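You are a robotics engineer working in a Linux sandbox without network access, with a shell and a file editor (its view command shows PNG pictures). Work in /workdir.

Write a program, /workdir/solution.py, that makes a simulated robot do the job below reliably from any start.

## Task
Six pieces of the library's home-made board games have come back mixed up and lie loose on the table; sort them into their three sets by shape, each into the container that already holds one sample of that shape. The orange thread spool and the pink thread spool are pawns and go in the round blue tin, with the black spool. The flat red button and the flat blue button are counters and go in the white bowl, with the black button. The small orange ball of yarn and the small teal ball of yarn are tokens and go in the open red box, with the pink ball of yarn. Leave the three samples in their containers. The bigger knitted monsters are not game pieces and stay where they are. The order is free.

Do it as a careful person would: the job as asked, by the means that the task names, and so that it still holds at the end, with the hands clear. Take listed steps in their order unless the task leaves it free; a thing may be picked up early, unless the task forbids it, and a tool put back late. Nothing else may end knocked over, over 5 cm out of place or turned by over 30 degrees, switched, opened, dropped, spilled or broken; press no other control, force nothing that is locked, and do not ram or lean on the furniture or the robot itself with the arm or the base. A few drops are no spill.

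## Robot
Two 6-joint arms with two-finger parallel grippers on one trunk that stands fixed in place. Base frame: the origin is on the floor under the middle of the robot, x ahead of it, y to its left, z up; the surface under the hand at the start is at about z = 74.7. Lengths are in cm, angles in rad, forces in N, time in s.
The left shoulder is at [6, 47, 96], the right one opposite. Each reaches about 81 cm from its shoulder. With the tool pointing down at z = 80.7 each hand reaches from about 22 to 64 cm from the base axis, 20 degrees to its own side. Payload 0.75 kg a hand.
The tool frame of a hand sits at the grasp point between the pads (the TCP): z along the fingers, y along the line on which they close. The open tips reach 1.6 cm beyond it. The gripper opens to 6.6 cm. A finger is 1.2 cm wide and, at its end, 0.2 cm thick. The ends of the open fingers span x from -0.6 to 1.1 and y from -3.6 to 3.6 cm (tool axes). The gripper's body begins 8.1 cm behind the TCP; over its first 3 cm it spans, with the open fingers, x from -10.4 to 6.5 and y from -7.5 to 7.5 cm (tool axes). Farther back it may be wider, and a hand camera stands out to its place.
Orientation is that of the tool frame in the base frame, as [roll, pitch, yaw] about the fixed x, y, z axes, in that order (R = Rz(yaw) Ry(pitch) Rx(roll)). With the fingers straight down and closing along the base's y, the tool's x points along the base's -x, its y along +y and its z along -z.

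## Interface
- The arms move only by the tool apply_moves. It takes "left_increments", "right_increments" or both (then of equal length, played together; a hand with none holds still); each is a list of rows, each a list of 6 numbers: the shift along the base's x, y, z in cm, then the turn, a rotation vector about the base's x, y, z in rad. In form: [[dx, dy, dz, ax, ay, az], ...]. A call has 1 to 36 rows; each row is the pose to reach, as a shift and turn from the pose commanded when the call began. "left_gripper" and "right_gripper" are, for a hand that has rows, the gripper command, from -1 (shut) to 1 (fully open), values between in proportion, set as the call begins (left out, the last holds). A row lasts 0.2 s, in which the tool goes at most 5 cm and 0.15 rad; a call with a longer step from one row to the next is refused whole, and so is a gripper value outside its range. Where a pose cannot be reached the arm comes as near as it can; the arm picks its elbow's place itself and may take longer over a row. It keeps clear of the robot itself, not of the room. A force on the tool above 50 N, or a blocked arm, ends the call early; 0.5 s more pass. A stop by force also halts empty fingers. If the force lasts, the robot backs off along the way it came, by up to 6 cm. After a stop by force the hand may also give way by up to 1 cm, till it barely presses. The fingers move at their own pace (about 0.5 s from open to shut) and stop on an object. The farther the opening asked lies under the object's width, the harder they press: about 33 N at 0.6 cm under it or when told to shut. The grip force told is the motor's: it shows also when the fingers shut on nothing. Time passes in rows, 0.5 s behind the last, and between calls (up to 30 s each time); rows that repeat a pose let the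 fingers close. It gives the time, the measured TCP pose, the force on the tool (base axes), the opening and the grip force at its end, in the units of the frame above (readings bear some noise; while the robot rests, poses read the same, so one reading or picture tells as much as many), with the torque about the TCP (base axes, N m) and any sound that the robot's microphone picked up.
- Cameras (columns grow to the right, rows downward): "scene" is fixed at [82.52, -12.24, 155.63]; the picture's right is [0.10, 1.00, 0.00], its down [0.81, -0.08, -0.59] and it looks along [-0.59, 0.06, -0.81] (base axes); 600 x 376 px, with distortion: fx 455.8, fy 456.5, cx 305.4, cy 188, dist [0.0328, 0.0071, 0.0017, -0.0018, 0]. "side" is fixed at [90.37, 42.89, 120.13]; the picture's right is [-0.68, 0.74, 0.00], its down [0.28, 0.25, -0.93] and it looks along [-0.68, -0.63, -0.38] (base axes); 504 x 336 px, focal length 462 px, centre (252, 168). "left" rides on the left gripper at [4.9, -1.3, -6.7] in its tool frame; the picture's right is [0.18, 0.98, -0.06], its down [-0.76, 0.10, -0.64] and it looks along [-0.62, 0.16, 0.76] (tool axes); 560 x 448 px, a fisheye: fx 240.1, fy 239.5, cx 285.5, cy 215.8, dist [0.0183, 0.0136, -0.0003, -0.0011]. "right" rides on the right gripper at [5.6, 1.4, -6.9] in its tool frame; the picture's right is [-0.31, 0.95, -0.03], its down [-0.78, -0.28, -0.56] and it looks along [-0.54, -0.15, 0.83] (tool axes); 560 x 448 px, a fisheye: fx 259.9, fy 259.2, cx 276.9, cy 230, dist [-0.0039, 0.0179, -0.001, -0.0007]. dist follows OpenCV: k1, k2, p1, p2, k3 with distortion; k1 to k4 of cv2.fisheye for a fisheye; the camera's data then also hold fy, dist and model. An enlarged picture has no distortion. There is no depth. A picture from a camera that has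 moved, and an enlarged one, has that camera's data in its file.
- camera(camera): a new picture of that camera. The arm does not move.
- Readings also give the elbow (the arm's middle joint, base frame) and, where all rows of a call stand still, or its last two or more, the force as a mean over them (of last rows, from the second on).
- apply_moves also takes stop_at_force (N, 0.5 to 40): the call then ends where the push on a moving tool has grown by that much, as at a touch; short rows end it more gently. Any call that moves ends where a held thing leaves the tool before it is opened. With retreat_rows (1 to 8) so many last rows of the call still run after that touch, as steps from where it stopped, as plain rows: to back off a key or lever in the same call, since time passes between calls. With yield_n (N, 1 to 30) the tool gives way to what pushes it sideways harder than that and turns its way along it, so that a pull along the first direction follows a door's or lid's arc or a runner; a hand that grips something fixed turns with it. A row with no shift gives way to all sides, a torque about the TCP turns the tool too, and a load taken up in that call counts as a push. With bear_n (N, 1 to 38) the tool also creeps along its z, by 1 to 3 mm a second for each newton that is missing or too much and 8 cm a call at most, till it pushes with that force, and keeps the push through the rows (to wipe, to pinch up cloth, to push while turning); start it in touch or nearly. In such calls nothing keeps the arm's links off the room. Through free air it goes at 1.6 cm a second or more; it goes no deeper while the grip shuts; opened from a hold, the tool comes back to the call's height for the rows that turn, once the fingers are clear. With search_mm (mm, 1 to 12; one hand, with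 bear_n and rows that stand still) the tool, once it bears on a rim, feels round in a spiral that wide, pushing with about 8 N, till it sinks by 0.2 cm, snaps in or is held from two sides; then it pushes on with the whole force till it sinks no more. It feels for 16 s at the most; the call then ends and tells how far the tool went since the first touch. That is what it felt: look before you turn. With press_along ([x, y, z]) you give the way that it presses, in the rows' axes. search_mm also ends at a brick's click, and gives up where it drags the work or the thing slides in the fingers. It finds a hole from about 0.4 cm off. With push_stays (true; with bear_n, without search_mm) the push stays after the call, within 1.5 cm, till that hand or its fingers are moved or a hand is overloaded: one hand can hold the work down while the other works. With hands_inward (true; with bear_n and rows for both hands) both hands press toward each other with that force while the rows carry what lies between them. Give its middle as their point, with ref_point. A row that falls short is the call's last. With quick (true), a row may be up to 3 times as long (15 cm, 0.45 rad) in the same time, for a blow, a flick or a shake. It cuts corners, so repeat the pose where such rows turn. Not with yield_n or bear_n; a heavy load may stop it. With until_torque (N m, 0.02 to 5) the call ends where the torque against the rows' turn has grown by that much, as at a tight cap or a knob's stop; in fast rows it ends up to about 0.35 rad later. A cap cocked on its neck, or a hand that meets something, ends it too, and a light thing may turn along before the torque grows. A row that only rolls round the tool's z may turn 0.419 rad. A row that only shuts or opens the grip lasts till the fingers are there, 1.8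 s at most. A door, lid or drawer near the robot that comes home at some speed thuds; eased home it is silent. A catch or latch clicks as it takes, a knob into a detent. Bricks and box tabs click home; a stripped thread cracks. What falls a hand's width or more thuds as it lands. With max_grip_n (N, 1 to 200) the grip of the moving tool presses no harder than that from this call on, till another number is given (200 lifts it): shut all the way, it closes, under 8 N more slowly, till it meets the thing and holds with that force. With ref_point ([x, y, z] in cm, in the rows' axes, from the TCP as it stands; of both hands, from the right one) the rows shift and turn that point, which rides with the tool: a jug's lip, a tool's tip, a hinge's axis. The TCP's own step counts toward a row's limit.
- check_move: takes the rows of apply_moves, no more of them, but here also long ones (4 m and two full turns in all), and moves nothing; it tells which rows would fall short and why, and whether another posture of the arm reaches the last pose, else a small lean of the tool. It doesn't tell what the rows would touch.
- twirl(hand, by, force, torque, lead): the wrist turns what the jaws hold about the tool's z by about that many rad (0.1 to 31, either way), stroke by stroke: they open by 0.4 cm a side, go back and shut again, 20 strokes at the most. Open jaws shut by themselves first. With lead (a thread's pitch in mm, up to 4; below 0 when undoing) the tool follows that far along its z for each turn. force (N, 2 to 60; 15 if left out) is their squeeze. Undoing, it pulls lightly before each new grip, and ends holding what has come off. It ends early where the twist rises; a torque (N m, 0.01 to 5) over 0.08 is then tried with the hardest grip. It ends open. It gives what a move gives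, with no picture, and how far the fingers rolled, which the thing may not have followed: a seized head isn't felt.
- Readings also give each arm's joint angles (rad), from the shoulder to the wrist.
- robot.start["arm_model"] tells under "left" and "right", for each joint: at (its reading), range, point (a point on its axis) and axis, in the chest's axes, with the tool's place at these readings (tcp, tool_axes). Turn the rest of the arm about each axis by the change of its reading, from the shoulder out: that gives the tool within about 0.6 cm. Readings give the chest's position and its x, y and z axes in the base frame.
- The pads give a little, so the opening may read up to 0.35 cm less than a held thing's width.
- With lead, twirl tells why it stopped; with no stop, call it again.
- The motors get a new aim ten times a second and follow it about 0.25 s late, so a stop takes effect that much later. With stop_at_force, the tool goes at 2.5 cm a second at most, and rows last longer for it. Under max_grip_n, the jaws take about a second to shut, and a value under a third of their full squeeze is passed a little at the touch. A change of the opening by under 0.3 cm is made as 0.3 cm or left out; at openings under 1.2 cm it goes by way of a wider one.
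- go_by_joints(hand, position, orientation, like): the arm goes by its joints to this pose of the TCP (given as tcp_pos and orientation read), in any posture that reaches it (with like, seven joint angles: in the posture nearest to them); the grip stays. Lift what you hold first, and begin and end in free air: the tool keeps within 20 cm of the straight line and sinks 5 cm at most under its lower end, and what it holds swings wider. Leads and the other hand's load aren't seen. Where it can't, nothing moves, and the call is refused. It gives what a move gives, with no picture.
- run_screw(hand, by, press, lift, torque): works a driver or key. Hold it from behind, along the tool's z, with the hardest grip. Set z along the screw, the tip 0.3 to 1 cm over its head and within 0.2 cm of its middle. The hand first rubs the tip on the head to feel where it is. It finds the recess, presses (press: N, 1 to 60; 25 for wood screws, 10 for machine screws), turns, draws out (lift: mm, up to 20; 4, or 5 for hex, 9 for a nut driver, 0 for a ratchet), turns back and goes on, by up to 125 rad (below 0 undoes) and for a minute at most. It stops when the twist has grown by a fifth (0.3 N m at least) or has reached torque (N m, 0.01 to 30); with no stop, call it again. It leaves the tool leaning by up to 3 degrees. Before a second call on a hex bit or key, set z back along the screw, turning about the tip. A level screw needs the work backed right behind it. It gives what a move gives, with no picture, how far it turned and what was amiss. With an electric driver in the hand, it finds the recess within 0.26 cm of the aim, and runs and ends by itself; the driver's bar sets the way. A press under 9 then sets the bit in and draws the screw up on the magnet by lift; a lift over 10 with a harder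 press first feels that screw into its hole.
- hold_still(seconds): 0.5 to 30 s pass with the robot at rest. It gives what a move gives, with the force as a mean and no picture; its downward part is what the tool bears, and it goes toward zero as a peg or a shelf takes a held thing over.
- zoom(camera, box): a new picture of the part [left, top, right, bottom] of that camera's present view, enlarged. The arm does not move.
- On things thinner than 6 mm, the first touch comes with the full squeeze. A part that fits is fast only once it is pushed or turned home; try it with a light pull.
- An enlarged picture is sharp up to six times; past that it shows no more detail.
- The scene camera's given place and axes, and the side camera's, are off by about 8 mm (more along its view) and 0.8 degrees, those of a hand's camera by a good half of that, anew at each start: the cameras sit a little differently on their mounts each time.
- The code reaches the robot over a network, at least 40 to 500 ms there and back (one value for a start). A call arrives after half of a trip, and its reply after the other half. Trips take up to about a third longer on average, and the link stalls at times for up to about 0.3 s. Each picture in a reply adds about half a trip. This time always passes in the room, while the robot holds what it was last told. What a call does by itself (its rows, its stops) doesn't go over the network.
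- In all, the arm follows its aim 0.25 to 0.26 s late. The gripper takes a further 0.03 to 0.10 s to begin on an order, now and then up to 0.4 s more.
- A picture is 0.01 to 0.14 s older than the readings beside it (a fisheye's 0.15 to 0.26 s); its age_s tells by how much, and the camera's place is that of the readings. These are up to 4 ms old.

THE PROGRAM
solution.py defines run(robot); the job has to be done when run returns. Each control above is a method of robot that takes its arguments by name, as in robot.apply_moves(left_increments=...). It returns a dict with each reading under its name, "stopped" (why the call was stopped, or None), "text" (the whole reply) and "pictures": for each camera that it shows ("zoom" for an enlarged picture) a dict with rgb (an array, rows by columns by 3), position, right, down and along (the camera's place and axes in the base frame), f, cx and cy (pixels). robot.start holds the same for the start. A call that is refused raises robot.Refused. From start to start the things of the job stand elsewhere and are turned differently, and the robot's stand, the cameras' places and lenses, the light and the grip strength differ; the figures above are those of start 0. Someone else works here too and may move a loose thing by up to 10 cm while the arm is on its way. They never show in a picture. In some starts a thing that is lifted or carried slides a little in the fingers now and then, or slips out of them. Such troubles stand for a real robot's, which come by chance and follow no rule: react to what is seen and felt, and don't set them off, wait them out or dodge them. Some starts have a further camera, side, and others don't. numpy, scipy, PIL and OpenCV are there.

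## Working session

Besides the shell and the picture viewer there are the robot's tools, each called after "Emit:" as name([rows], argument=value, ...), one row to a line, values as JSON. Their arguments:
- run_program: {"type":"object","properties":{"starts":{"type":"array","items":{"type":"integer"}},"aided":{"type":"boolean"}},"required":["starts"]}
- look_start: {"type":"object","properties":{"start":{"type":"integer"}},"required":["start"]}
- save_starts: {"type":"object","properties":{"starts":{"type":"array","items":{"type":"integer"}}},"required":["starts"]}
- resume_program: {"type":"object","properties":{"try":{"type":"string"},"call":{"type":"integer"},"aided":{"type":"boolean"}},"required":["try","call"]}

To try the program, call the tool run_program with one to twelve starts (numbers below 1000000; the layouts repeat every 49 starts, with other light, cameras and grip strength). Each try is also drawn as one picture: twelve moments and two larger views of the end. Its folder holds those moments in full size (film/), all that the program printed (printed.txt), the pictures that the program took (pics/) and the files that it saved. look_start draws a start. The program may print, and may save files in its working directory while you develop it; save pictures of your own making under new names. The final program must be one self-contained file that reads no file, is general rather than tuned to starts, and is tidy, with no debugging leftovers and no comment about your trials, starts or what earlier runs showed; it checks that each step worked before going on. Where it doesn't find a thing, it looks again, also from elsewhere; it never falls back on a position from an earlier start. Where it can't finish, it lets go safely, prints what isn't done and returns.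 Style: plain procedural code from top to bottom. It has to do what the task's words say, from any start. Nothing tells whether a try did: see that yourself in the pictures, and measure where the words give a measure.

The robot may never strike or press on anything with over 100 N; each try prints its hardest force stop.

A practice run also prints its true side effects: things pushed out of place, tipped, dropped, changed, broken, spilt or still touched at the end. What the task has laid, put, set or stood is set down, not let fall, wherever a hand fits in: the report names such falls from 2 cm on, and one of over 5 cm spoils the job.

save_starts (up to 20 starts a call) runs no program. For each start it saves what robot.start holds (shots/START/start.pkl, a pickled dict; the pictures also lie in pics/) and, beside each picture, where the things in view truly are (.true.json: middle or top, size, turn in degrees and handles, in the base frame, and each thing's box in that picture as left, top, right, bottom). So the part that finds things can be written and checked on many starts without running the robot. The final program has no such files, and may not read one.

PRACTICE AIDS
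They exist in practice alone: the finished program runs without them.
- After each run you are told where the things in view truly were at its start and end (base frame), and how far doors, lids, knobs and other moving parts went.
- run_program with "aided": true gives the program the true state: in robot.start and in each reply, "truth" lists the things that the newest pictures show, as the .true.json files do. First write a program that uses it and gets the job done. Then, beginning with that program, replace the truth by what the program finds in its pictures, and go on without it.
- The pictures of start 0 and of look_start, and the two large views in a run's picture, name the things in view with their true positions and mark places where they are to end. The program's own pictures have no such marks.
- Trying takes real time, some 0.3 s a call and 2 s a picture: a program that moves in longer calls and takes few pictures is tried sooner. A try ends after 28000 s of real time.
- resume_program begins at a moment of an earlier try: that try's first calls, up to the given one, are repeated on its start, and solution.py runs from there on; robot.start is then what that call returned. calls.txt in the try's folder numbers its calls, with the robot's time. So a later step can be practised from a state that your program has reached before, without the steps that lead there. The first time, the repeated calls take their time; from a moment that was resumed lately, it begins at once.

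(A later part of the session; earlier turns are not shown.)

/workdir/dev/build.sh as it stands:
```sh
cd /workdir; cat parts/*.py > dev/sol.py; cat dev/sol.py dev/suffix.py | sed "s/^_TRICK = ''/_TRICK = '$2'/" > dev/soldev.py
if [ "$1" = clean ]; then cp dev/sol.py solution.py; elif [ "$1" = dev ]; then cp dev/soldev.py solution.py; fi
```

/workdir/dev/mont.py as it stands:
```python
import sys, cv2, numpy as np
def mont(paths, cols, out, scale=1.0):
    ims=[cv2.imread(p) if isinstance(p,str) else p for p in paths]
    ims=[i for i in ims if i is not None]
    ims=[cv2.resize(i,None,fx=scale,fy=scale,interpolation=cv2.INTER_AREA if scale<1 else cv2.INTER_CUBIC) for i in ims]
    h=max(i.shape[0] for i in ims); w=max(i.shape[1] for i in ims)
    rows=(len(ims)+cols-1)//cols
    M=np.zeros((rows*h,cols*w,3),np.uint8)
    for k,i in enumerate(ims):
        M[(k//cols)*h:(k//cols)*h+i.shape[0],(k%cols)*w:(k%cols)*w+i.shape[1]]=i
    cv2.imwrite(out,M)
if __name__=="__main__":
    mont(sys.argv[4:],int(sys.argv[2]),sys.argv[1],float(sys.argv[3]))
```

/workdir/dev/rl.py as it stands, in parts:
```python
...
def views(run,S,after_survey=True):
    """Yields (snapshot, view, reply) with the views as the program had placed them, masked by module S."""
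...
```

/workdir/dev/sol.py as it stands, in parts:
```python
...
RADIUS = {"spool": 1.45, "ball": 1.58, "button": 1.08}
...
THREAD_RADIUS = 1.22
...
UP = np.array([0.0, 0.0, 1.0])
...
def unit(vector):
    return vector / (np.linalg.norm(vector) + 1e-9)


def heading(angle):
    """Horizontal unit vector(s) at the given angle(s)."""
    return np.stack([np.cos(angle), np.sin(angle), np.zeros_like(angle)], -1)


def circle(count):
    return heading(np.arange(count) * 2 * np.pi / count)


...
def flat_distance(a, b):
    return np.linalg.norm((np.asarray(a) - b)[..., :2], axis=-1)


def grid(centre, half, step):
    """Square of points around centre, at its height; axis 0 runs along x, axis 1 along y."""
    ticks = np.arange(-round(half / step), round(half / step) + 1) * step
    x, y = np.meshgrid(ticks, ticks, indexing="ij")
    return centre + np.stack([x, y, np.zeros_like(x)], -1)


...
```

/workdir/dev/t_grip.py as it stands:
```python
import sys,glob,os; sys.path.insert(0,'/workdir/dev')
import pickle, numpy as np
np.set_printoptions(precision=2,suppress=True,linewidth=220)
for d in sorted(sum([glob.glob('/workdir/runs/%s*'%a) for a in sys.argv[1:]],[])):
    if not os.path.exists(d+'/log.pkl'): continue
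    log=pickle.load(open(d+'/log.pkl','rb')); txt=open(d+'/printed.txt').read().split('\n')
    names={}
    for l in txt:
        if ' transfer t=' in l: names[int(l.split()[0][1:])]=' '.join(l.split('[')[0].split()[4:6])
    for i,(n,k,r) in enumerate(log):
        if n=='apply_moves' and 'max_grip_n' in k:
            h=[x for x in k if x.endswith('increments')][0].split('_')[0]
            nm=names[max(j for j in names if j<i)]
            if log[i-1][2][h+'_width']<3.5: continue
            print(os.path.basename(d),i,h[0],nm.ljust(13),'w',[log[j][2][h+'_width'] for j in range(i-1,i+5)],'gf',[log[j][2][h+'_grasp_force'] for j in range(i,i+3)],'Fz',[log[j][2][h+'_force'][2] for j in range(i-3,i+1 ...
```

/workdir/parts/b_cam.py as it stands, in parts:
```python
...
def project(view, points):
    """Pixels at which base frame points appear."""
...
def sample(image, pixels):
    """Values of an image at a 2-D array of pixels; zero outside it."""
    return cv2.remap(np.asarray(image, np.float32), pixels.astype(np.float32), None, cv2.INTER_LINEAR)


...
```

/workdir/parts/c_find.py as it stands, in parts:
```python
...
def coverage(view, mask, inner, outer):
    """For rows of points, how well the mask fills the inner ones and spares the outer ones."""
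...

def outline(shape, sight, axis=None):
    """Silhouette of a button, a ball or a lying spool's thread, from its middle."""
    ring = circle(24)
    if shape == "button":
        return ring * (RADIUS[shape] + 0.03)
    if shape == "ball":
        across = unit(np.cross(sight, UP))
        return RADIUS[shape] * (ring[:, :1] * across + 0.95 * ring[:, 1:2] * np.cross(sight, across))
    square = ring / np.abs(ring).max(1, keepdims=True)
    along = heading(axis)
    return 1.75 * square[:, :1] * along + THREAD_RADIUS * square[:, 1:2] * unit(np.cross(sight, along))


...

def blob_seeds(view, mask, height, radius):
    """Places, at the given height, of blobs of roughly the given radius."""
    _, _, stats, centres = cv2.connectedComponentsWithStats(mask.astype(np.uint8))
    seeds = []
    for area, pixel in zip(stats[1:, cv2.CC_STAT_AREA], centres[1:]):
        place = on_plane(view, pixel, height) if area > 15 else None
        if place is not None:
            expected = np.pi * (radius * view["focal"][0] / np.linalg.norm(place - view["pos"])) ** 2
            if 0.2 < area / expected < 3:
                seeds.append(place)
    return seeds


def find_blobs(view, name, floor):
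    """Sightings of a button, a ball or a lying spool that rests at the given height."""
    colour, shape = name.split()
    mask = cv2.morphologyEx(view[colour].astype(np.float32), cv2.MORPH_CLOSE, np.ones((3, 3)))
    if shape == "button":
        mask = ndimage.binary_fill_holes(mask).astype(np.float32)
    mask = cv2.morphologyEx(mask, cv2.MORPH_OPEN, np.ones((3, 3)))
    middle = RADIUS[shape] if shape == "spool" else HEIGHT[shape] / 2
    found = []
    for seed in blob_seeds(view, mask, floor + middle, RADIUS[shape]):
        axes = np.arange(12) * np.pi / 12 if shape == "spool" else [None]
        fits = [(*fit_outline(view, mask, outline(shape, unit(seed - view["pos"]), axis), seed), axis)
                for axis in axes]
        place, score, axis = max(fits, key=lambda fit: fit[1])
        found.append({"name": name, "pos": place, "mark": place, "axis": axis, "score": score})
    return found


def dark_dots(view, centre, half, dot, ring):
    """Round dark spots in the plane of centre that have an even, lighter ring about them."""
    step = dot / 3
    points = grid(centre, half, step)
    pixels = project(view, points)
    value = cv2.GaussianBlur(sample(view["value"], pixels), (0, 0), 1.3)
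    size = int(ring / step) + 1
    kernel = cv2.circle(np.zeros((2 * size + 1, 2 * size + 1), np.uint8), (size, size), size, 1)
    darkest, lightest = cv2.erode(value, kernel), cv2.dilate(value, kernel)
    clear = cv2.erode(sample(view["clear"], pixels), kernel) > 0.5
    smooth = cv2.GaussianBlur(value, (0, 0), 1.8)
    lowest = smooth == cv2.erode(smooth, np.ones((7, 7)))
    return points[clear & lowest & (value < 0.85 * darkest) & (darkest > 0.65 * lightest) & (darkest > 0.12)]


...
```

```bash
cd /workdir && sed -i "s/log\[j\]\[2\]\[h+'_width'\]/log[j][2].get(h+'_width')/; s/log\[j\]\[2\]\[h+'_grasp_force'\]/log[j][2].get(h+'_grasp_force')/; s/log\[j\]\[2\]\[h+'_force'\]\[2\]/log[j][2].get(h+'_force',[0,0,None])[2]/" dev/t_grip.py; python3 dev/t_grip.py 008 009 010 | sort -k5,5 -s | cut -c1-190 | grep -v ball | awk '!/2\.0[3-6], 2\.0[3-6], 2\.0[3-6]/'
```

```text
008_start5 156 l blue button   w [4.58, 0.0, 4.52, 4.52, 4.52, 4.52] gf [7.6, 0.1, 0.1] Fz [2.0, 6.1, 2.9, 4.0]
008_start5 237 l red button    w [4.6, 0.0, 4.58, 4.58, 4.58, 4.58] gf [3.0, 0.1, 0.1] Fz [4.3, 4.3, 2.8, 1.6]
009_start12 190 l blue button   w [4.64, 2.05, 2.02, 2.02, 2.02, None] gf [23.0, 22.7, 22.6] Fz [6.2, 10.6, 7.6, 7.2]
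009_start18 196 l blue button   w [4.51, 2.07, 2.07, 2.05, 2.05, None] gf [22.8, 22.5, 21.7] Fz [7.8, 12.8, 7.6, 4.9]
010_start49 190 r red button    w [4.57, 2.05, 0.0, 0.0, 0.0, 6.6] gf [22.1, 3.0, 2.9] Fz [9.5, 14.9, 12.2, 14.7]
010_start49 235 r blue button   w [4.6, 2.05, 2.05, 0.0, 0.0, 0.0] gf [22.9, 23.3, 10.7] Fz [4.9, 11.1, 7.7, 6.3]
010_start50 215 l red button    w [4.61, 2.05, 2.05, 0.0, 0.0, 0.0] gf [22.3, 22.4, 11.6] Fz [7.2, 10.3, 10.5, 8.3]
010_start50 264 l blue button   w [4.61, 2.09, 2.09, 0.0, 0.0, 0.0] gf [22.5, 22.4, 10.7] Fz [8.4, 12.5, 8.9, 4.7]
010_start62 191 l blue button   w [4.56, 2.06, 2.06, 0.0, 0.0, 0.0] gf [25.9, 26.4, 18.1] Fz [5.1, 9.2, 7.0, 5.4]
010_start62 285 r red button    w [4.45, 2.06, 0.0, 0.0, 0.0, 6.56] gf [26.1, 17.4, 17.9] Fz [9.8, 15.6, 12.1, 11.2]
010_start65 207 r red button    w [4.47, 3.38, 0.0, 0.0, 0.0, 0.0] gf [26.6, 3.1, 17.0] Fz [6.6, 12.3, 9.8, 11.1]
010_start65 227 r red button    w [4.58, 3.1, 0.0, 0.0, 0.0, 0.0] gf [21.0, 22.1, 22.4] Fz [5.6, 12.1, 6.8, 6.4]
010_start65 289 r red button    w [4.58, 3.02, 0.0, 0.0, 0.0, 0.0] gf [24.5, 20.3, 19.6] Fz [4.9, 13.4, 9.7, 11.2]
010_start65 354 l blue button   w [4.7, 2.05, 2.05, 0.0, 0.0, 0.0] gf [22.3, 22.4, 0.0] Fz [11.4, 15.6, 13.4, 9.1]
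008_start3 52 l orange spool  w [5.3, 2.47, 2.47, 2.47, 2.47, None] gf [23.0, 23.1, 23.2] Fz [3.9, None, 5.4, 5.2]
008_start3 77 l pink spool    w [5.33, 2.42, 2.42, 2.42, 2.42, None] gf [23.0, 23.3, 23.6] Fz [5.2, None, 5.1, 5.1]
008_start4 29 r orange spool  w [5.28, 2.13, 2.13, 2.13, 2.13, None] gf [22.9, 22.6, 22.9] Fz [5.0, None, 5.4, 5.3]
008_start5 52 l orange spool  w [5.3, 2.18, 2.18, 2.18, 2.18, None] gf [23.8, 23.6, 23.5] Fz [None, 5.1, 4.5, 3.6]
008_start5 79 l pink spool    w [5.33, 2.13, 2.13, 2.13, 2.13, None] gf [23.3, 23.6, 23.4] Fz [None, 5.4, 3.6, 5.1]
008_start6 52 l orange spool  w [5.3, 2.51, 2.51, 2.51, 2.51, None] gf [26.0, 24.9, 25.8] Fz [4.8, None, 6.6, 5.0]
008_start6 77 l pink spool    w [5.33, 2.57, 2.57, 2.57, 2.57, None] gf [25.1, 25.2, 25.1] Fz [6.1, None, 5.8, 5.3]
008_start7 52 l orange spool  w [5.3, 2.11, 2.11, 2.11, 2.11, None] gf [21.8, 23.0, 23.6] Fz [3.3, None, 4.9, 5.0]
008_start7 81 l pink spool    w [5.3, 2.14, 2.11, 2.11, 2.11, None] gf [23.1, 22.9, 22.9] Fz [5.5, 5.6, 2.4, 3.1]
008_start8 55 l orange spool  w [5.31, 2.56, 2.56, 2.56, 2.56, None] gf [22.8, 22.1, 23.3] Fz [5.9, None, 5.0, 5.1]
008_start8 181 l pink spool    w [3.87, 2.53, 2.5, 2.5, 2.5, None] gf [22.6, 23.1, 22.7] Fz [6.3, 4.0, 1.7, 3.3]
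009_start10 52 l orange spool  w [5.29, 2.46, 2.46, 2.46, 2.46, None] gf [24.1, 23.9, 23.6] Fz [5.8, None, 6.4, 4.0]
009_start10 93 l pink spool    w [5.25, 2.39, 2.39, 2.39, 2.39, None] gf [23.9, 24.4, 23.8] Fz [4.4, None, 5.2, 5.4]
009_start11 30 r orange spool  w [5.3, 2.55, 2.55, 2.55, 2.55, None] gf [23.0, 23.5, 23.0] Fz [6.6, None, 5.7, 4.5]
009_start11 61 r pink spool    w [5.27, 2.58, 2.58, 2.58, 2.58, None] gf [23.1, 23.1, 23.4] Fz [6.9, None, 6.8, 4.2]
009_start12 52 l orange spool  w [5.29, 2.7, 2.7, 2.7, 2.7, None] gf [23.6, 22.5, 23.5] Fz [4.6, None, 5.6, 3.2]
009_start12 82 l pink spool    w [5.29, 2.59, 2.59, 2.59, 2.59, None] gf [23.1, 23.3, 23.2] Fz [None, 5.5, 3.6, 3.4]
009_start14 67 l orange spool  w [5.3, 2.25, 2.25, 2.25, 2.25, None] gf [23.0, 23.0, 23.1] Fz [5.6, 4.2, 2.3, 3.1]
009_start14 94 l pink spool    w [5.3, 2.23, 2.2, 2.2, 2.2, None] gf [23.5, 23.8, 22.9] Fz [6.0, None, 3.5, 4.1]
009_start15 32 r orange spool  w [5.29, 2.46, 2.46, 2.46, 2.46, None] gf [23.2, 23.3, 23.2] Fz [5.1, 5.5, 4.2, 2.7]
009_start15 58 r pink spool    w [5.26, 2.41, 2.41, 2.41, 2.41, None] gf [22.6, 22.9, 22.5] Fz [None, 5.8, 3.9, 3.3]
009_start17 52 l orange spool  w [5.3, 2.22, 2.22, 2.22, 2.22, None] gf [24.1, 24.0, 24.4] Fz [5.6, None, 6.3, 5.9]
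009_start17 77 l pink spool    w [5.3, 2.19, 2.19, 2.19, 2.19, None] gf [23.8, 24.3, 23.8] Fz [4.6, None, 4.7, 4.9]
009_start18 64 l orange spool  w [5.3, 2.28, 2.28, 2.28, 2.27, None] gf [23.4, 22.7, 23.3] Fz [6.8, None, 6.6, 6.0]
009_start18 91 l pink spool    w [5.27, 2.22, 2.22, 2.22, 2.22, None] gf [23.0, 23.4, 23.3] Fz [None, 5.7, 4.4, 3.4]
009_start19 52 l orange spool  w [5.3, 2.4, 2.4, 2.4, 2.4, None] gf [23.3, 22.9, 22.6] Fz [5.4, None, 6.6, 3.0]
009_start19 78 l pink spool    w [5.33, 2.25, 2.25, 2.25, 2.25, None] gf [23.0, 22.8, 22.7] Fz [5.4, None, 5.8, 4.4]
009_start9 54 l orange spool  w [5.3, 2.57, 2.57, 2.57, 2.57, None] gf [20.2, 20.2, 19.7] Fz [5.0, 1.2, -4.4, 0.0]
009_start9 80 l pink spool    w [5.26, 2.52, 2.52, 2.52, 2.52, None] gf [20.0, 19.9, 19.9] Fz [4.2, None, 5.7, 4.0]
010_start49 52 l orange spool  w [5.3, 2.62, 2.62, 0.0, 0.0, 0.0] gf [23.2, 23.7, 9.0] Fz [6.4, None, 6.7, 4.1]
010_start49 286 r pink spool    w [5.3, 2.58, 2.58, 0.0, 0.0, 0.0] gf [22.9, 23.4, 0.0] Fz [6.1, None, 7.2, 2.9]
010_start49 312 l pink spool    w [5.29, 2.63, 2.63, 2.63, 2.63, None] gf [23.0, 23.1, 22.0] Fz [3.3, None, 4.1, 3.7]
010_start50 53 l orange spool  w [5.29, 2.56, 2.56, 0.0, 0.0, 6.59] gf [23.0, 23.1, 11.0] Fz [None, 6.0, 4.7, 7.1]
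010_start50 69 l orange spool  w [5.29, 2.56, 2.56, 2.56, 2.56, None] gf [23.1, 23.6, 22.3] Fz [6.7, None, 5.5, 4.1]
010_start50 96 l pink spool    w [5.33, 2.59, 2.59, 0.0, 0.0, 6.59] gf [22.9, 23.0, 8.6] Fz [6.1, None, 5.3, 4.3]
010_start50 110 l pink spool    w [4.46, 2.77, 2.77, 2.77, 2.77, None] gf [22.7, 22.8, 23.2] Fz [None, 5.8, 5.8, 5.3]
010_start62 51 l orange spool  w [5.3, 2.75, 2.75, 0.0, 0.0, 6.56] gf [26.0, 25.5, 18.2] Fz [7.4, None, 7.5, 6.0]
010_start62 67 l orange spool  w [5.27, 2.69, 2.69, 2.69, 2.69, None] gf [26.1, 26.1, 26.2] Fz [7.1, None, 7.4, 6.2]
010_start62 93 l pink spool    w [5.29, 2.6, 2.6, 0.0, 0.0, 6.54] gf [25.7, 25.4, 20.1] Fz [None, 5.1, 5.0, 6.2]
010_start62 129 l pink spool    w [4.45, 2.86, 2.86, 2.86, 2.86, None] gf [25.6, 26.4, 25.9] Fz [None, 7.1, 5.4, 5.7]
010_start65 54 l orange spool  w [5.3, 2.45, 2.45, 0.0, 0.0, 6.6] gf [22.7, 23.0, 13.5] Fz [5.6, 4.3, 5.4, 5.5]
010_start65 111 l pink spool    w [5.3, 2.4, 2.4, 0.0, 0.0, 0.0] gf [23.3, 23.3, 17.5] Fz [4.2, None, 6.2, 4.9]
```

```bash
cd /workdir && grep -n "LYING" runs/010*/printed.txt | cut -c1-170; cat > dev/t_lying.py <<'E'
import sys; sys.path.insert(0,'/workdir/dev')
import rl, sol as S, numpy as np, cv2
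from mont import mont
np.set_printoptions(precision=2,suppress=True,linewidth=220)
ims=[]
for a in sys.argv[1:]:
    run,rng=a.split(':'); lo,hi=map(int,rng.split('-'))
    for s,v,r in rl.views(run,S):
        if not lo<=s['call']<=hi or not s['mount']: continue
        for name in ('pink spool','orange spool'):
            for seen in S.find_blobs(v,name,s['table']):
                if seen['score']<0.55 or S.unit(v['pos']-seen['pos'])[2]<0.6: continue
                t=[t for t in r['truth'] if 'spool' in t['name'] and S.flat_distance(t['centre'],seen['pos'])<2.5]
                ly=bool(t) and t[0]['centre'][2]-s['table']<1.85
                c=S.project(v,seen['pos']); k=3*S.np.linalg.norm(seen['pos']-v['pos'])/20
                M=np.array([[k,0,100-k*c[0]],[0,k,100-k*c[1]]]); im=cv2.warpAffine((v['rgb'][...,::-1]*255).astype(np.uint8),M,(200,200))
                e=S.project(v,seen['pos']+seen.get('edge',S.outline('spool',S.unit(seen['pos']-v['pos']),seen['axis'])))
                cv2.polylines(im,[((e-c)*k+100).astype(np.int32)],True,(0,255,0) if ly else (255,0,0),1)
                cv2.putText(im,'%s %d %.2f'%(run[-2:],s['call'],seen['score']),(2,12),0,0.45,(0,0,0),1)
                ims.append((ly,seen['score'],im))
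                if ly: print(run,s['call'],name,'%.2f'%seen['score'],seen['pos']-t[0]['centre'],'%.0f'%np.degrees(seen['axis']),{k:t[0][k] for k in t[0] if k not in('name','centre','box')})
ims.sort(key=lambda x:(-x[0],-x[1])); print(len(ims))
mont([i[2] for i in ims[:40]],8,'/tmp/m.png')
E
python3 dev/t_lying.py 010_start50:98-130 010_start62:95-150 010_start65:114-122 010_start49:54-110 | cut -c1-200
```

```text
runs/010_start50/printed.txt:42:  #102 note_pieces pink spool[41.18  4.03 76.21] LYING 2.62 0.84
runs/010_start50/printed.txt:44:#102 transfer t=171 left pink spool[41.18  4.03 76.21] LYING 2.62 0.84 -> tin
runs/010_start50/printed.txt:47:  #105 note_pieces pink spool[41.57  3.79 76.21] LYING 2.62 0.92
runs/010_start50/printed.txt:48:  #107 note_pieces pink spool[41.97  3.51 76.21] LYING 2.62 0.96
runs/010_start50/printed.txt:53:  #123 note_pieces pink spool[52.47 23.27 76.51] LYING 1.57 0.88
runs/010_start62/printed.txt:51:  #111 note_pieces pink spool[34.99 11.5  75.96] LYING 0.00 0.85
runs/010_start62/printed.txt:53:#111 transfer t=181 left pink spool[34.99 11.5  75.96] LYING 0.00 0.85 -> tin
runs/010_start62/printed.txt:56:  #114 note_pieces pink spool[35.06 11.62 75.96] LYING 0.00 0.82
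runs/010_start62/printed.txt:60:  #120 note_pieces pink spool[34.61 11.56 75.96] LYING 0.00 0.88
runs/010_start62/printed.txt:63:#120 transfer t=192 left pink spool[34.61 11.56 75.96] LYING 0.00 0.88 -> tin
runs/010_start62/printed.txt:66:  #123 note_pieces pink spool[35.23 11.48 75.96] LYING 0.00 0.93
runs/010_start62/printed.txt:67:  #126 note_pieces pink spool[35.67 11.49 75.96] LYING 0.00 0.85
runs/010_start62/printed.txt:71:  #141 note_pieces pink spool[50.59 25.52 76.26] LYING 1.31 0.88
runs/010_start65/printed.txt:52:  #121 note_pieces pink spool[38.44 16.33 75.58] LYING 2.36 0.76
010_start50 102 pink spool 0.84 [ 0.28  0.23 -0.39] 150 {'size': [2.9, 2.9, 4.3], 'yaw': -117.0, 'tilt': 90, 'foot_top_z': [74.8, 78.4]}
010_start50 105 pink spool 0.92 [ 0.67 -0.01 -0.39] 150 {'size': [2.9, 2.9, 4.3], 'yaw': -117.0, 'tilt': 90, 'foot_top_z': [74.8, 78.4]}
010_start50 107 pink spool 0.96 [ 1.07 -0.29 -0.39] 150 {'size': [2.9, 2.9, 4.3], 'yaw': -117.0, 'tilt': 90, 'foot_top_z': [74.8, 78.4]}
010_start62 99 pink spool 0.73 [ 0.1   0.56 -0.14] 0 {'size': [3.0, 3.0, 4.3], 'yaw': 88.0, 'tilt': 90, 'foot_top_z': [74.2, 78.0]}
010_start62 102 pink spool 0.65 [ 0.14  0.49 -0.14] 0 {'size': [3.0, 3.0, 4.3], 'yaw': 88.0, 'tilt': 90, 'foot_top_z': [74.2, 78.0]}
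010_start62 108 pink spool 0.91 [ 0.17  0.09 -0.14] 0 {'size': [3.0, 3.0, 4.3], 'yaw': 88.0, 'tilt': 90, 'foot_top_z': [74.2, 78.0]}
010_start62 111 pink spool 0.85 [ 0.79  0.2  -0.14] 0 {'size': [3.0, 3.0, 4.3], 'yaw': 88.0, 'tilt': 90, 'foot_top_z': [74.2, 78.0]}
010_start62 114 pink spool 0.82 [ 0.86  0.32 -0.14] 0 {'size': [3.0, 3.0, 4.3], 'yaw': 88.0, 'tilt': 90, 'foot_top_z': [74.2, 78.0]}
010_start62 116 pink spool 0.85 [ 1.3   0.18 -0.14] 0 {'size': [3.0, 3.0, 4.3], 'yaw': 88.0, 'tilt': 90, 'foot_top_z': [74.2, 78.0]}
010_start62 120 pink spool 0.88 [ 0.41  0.26 -0.14] 0 {'size': [3.0, 3.0, 4.3], 'yaw': 88.0, 'tilt': 90, 'foot_top_z': [74.2, 78.0]}
010_start62 123 pink spool 0.93 [ 1.03  0.18 -0.14] 0 {'size': [3.0, 3.0, 4.3], 'yaw': 88.0, 'tilt': 90, 'foot_top_z': [74.2, 78.0]}
010_start62 126 pink spool 0.85 [ 1.47  0.19 -0.14] 0 {'size': [3.0, 3.0, 4.3], 'yaw': 88.0, 'tilt': 90, 'foot_top_z': [74.2, 78.0]}
010_start65 118 pink spool 0.74 [ 0.03 -0.32 -0.12] 150 {'size': [2.8, 2.8, 4.0], 'yaw': 59.0, 'tilt': 90, 'foot_top_z': [73.9, 77.6]}
010_start65 121 pink spool 0.76 [-0.06 -0.27 -0.12] 135 {'size': [2.8, 2.8, 4.0], 'yaw': 59.0, 'tilt': 90, 'foot_top_z': [73.9, 77.6]}Traceback (most recent call last):
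  File "/workdir/dev/t_lying.py", line 22, in <module>
    ims.sort(key=lambda x:(-x[0],-x[1])); print(len(ims))
    ~~~~~~~~^^^^^^^^^^^^^^^^^^^^^^^^^^^^
  File "/workdir/dev/t_lying.py", line 22, in <lambda>
    ims.sort(key=lambda x:(-x[0],-x[1])); print(len(ims))
                           ^^^^^
TypeError: The numpy boolean negative, the `-` operator, is not supported, use the `~` operator or the logical_not function instead.
```

View /tmp/m.png

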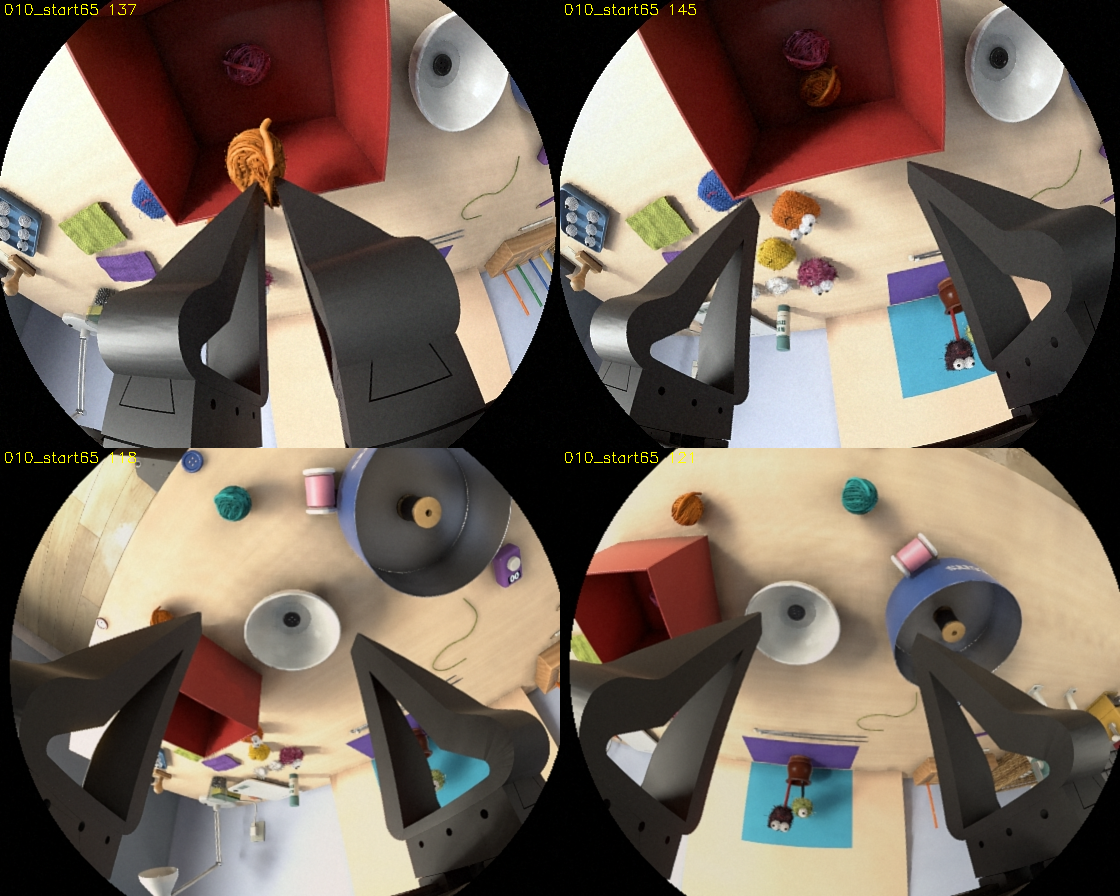

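```bash
cd /workdir && cat dev/ed.py && cat > /tmp/e.py <<'E'
import sys; sys.path.insert(0,'/workdir/dev')
from ed import *
p='/workdir/parts/c_find.py'
s=open(p).read()
a=s.index('def outline('); b=s.index('def blob_seeds(')
s=s[:a]+'''def slide_pattern(view, mask, inner, outer, seed):
    """Slide inner and outer points about a seed; returns the place of the best coverage, and its score."""
    places = grid(seed, 0.9, 0.9 / 8).reshape(-1, 1, 3)
    scores = coverage(view, mask, places + inner.reshape(-1, 3), places + outer.reshape(-1, 3))
    weights = np.maximum(scores - scores.max() + 0.08, 0)
    return weights @ places[:, 0] / weights.sum(), scores.max()


def fit_round(view, mask, shape, seed):
    """Fit the silhouette of a button or a ball near seed."""
    edge = circle(24) * (RADIUS[shape] + 0.03)
    if shape == "ball":
        sight = unit(seed - view["pos"])
        across = unit(np.cross(sight, UP))
        edge = RADIUS[shape] * circle(24) @ [across, 0.95 * np.cross(sight, across), sight]
    inner, outer = np.vstack([edge * 0.88, edge * 0.72, edge[::2] * 0.45]), np.vstack([edge * 1.14, edge * 1.3])
    place, score = slide_pattern(view, mask, inner, outer, seed)
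    return {"pos": place, "mark": place, "axis": None, "score": score}


def fit_lying(view, mask, seed):
    """Fit the thread of a spool on its side near seed. Unlike yarn, it is evenly bright along its axis."""
    sight, fits = unit(seed - view["pos"]), []
    for axis in np.arange(18) * np.pi / 18:
        along = heading(axis)
        across = unit(np.cross(sight, along))
        toward = np.cross(across, along)
        arc = THREAD_RADIUS * heading(np.linspace(-0.95, 0.95, 5)) @ [toward, across, along]
        line = np.outer(np.linspace(-1.25, 1.25, 7), along)
        inner = arc[:, None] + line
        outer = np.vstack([arc + 1.95 * along, arc - 1.95 * along, line + 1.55 * across, line - 1.55 * across])
        place, score = slide_pattern(view, mask, inner, outer, seed + along * (sight @ along) / (sight @ toward))
        value = sample(view["value"], project(view, place + inner))
        uneven = np.mean(value.std(1) / (value.mean(1) + 0.05))
        fits.append({"pos": place, "mark": place, "axis": axis, "score": score - 2 * uneven, "un": uneven, "edge": np.vstack([inner.reshape(-1,3), outer])})
    return max(fits, key=lambda fit: fit["score"])


'''+s[b:]
a=s.index('    found = []\n    for seed in blob_seeds'); b=s.index('def dark_dots')
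s=s[:a]+'''    return [{"name": name, **(fit_lying(view, mask, seed) if shape == "spool" else fit_round(view, mask, shape, seed))}
            for seed in blob_seeds(view, mask, floor + middle, RADIUS[shape])]


'''+s[b:]
open(p,'w').write(s)
E
python3 /tmp/e.py; sh dev/build.sh; python3 - <<'E'
s=open('/workdir/dev/t_lying.py').read()
s=s.replace("ly=bool(t) and t[0]['centre'][2]-s['table']<1.85","ly=int(bool(t) and t[0].get('tilt',0)>60)")
a=s.index("                e=S.project"); b=s.index("                cv2.putText")
s=s[:a]+"""                for e in S.project(v,seen['pos']+seen.get('edge',np.zeros((1,3)))): cv2.circle(im,tuple(((e-c)*k+100).astype(int).tolist()),1,(0,160,0) if ly else (255,0,0),-1)
"""+s[b:]
s=s.replace("'%s %d %.2f'%(run[-2:],s['call'],seen['score'])","'%s %d %.2f u%.2f'%(run[-2:],s['call'],seen['score'],seen.get('un',0))").replace("{k:t[0][k] for k in t[0] if k not in('name','centre','box')}","(t[0]['yaw']+90)%180").replace("seen['score']<0.55","seen['score']<0.45")
open('/workdir/dev/t_lying.py','w').write(s)
E
python3 dev/t_lying.py 010_start50:98-130 010_start62:95-150 010_start65:90-192 010_start49:54-110 | cut -c1-200
```

```text
def sub(path, old, new):
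    path='/workdir/'+path
    s=open(path).read(); assert s.count(old)==1, (path, old, s.count(old)); open(path,'w').write(s.replace(old,new))
def between(path, a, b, new):
    path='/workdir/'+path
    s=open(path).read(); assert s.count(a)==1,(a,s.count(a)); i=s.index(a); j=s.index(b,i) if b else len(s); open(path,'w').write(s[:i]+new+s[j:])
010_start50 102 pink spool 0.92 [-0.08  0.43 -0.39] 150 153.0
010_start50 105 pink spool 0.90 [-0.03  0.38 -0.39] 150 153.0
010_start50 107 pink spool 0.87 [ 0.05  0.28 -0.39] 150 153.0
010_start50 123 pink spool 0.84 [ 0.12  0.34 -0.69] 80 86.0
010_start62 99 pink spool 0.72 [ 0.21  0.61 -0.14] 0 178.0
010_start62 102 pink spool 0.59 [ 0.13  0.54 -0.14] 0 178.0
010_start62 108 pink spool 0.94 [ 0.21  0.09 -0.14] 0 178.0
010_start62 111 pink spool 0.92 [ 0.21  0.16 -0.14] 0 178.0
010_start62 114 pink spool 0.81 [ 0.23  0.21 -0.14] 0 178.0
010_start62 116 pink spool 0.92 [ 0.39  0.2  -0.14] 0 178.0
010_start62 120 pink spool 0.90 [ 0.19  0.29 -0.14] 0 178.0
010_start62 123 pink spool 0.96 [ 0.32  0.19 -0.14] 0 178.0
010_start62 126 pink spool 0.94 [ 0.45  0.23 -0.14] 0 178.0
010_start62 141 pink spool 0.87 [ 0.25  0.39 -0.44] 70 73.0
010_start65 118 pink spool 0.71 [ 0.06 -0.24 -0.12] 140 149.0
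010_start65 121 pink spool 0.82 [-0.11 -0.33 -0.12] 150 149.0
010_start65 148 pink spool 0.89 [ 0.01 -0.11 -0.12] 150 149.0
010_start65 163 pink spool 0.68 [-0.05 -0.2  -0.12] 150 149.0
010_start65 163 pink spool 0.68 [ 0.03 -0.14 -0.12] 150 149.0
010_start65 168 pink spool 0.79 [-0.17 -0.05 -0.12] 160 149.0
55
```

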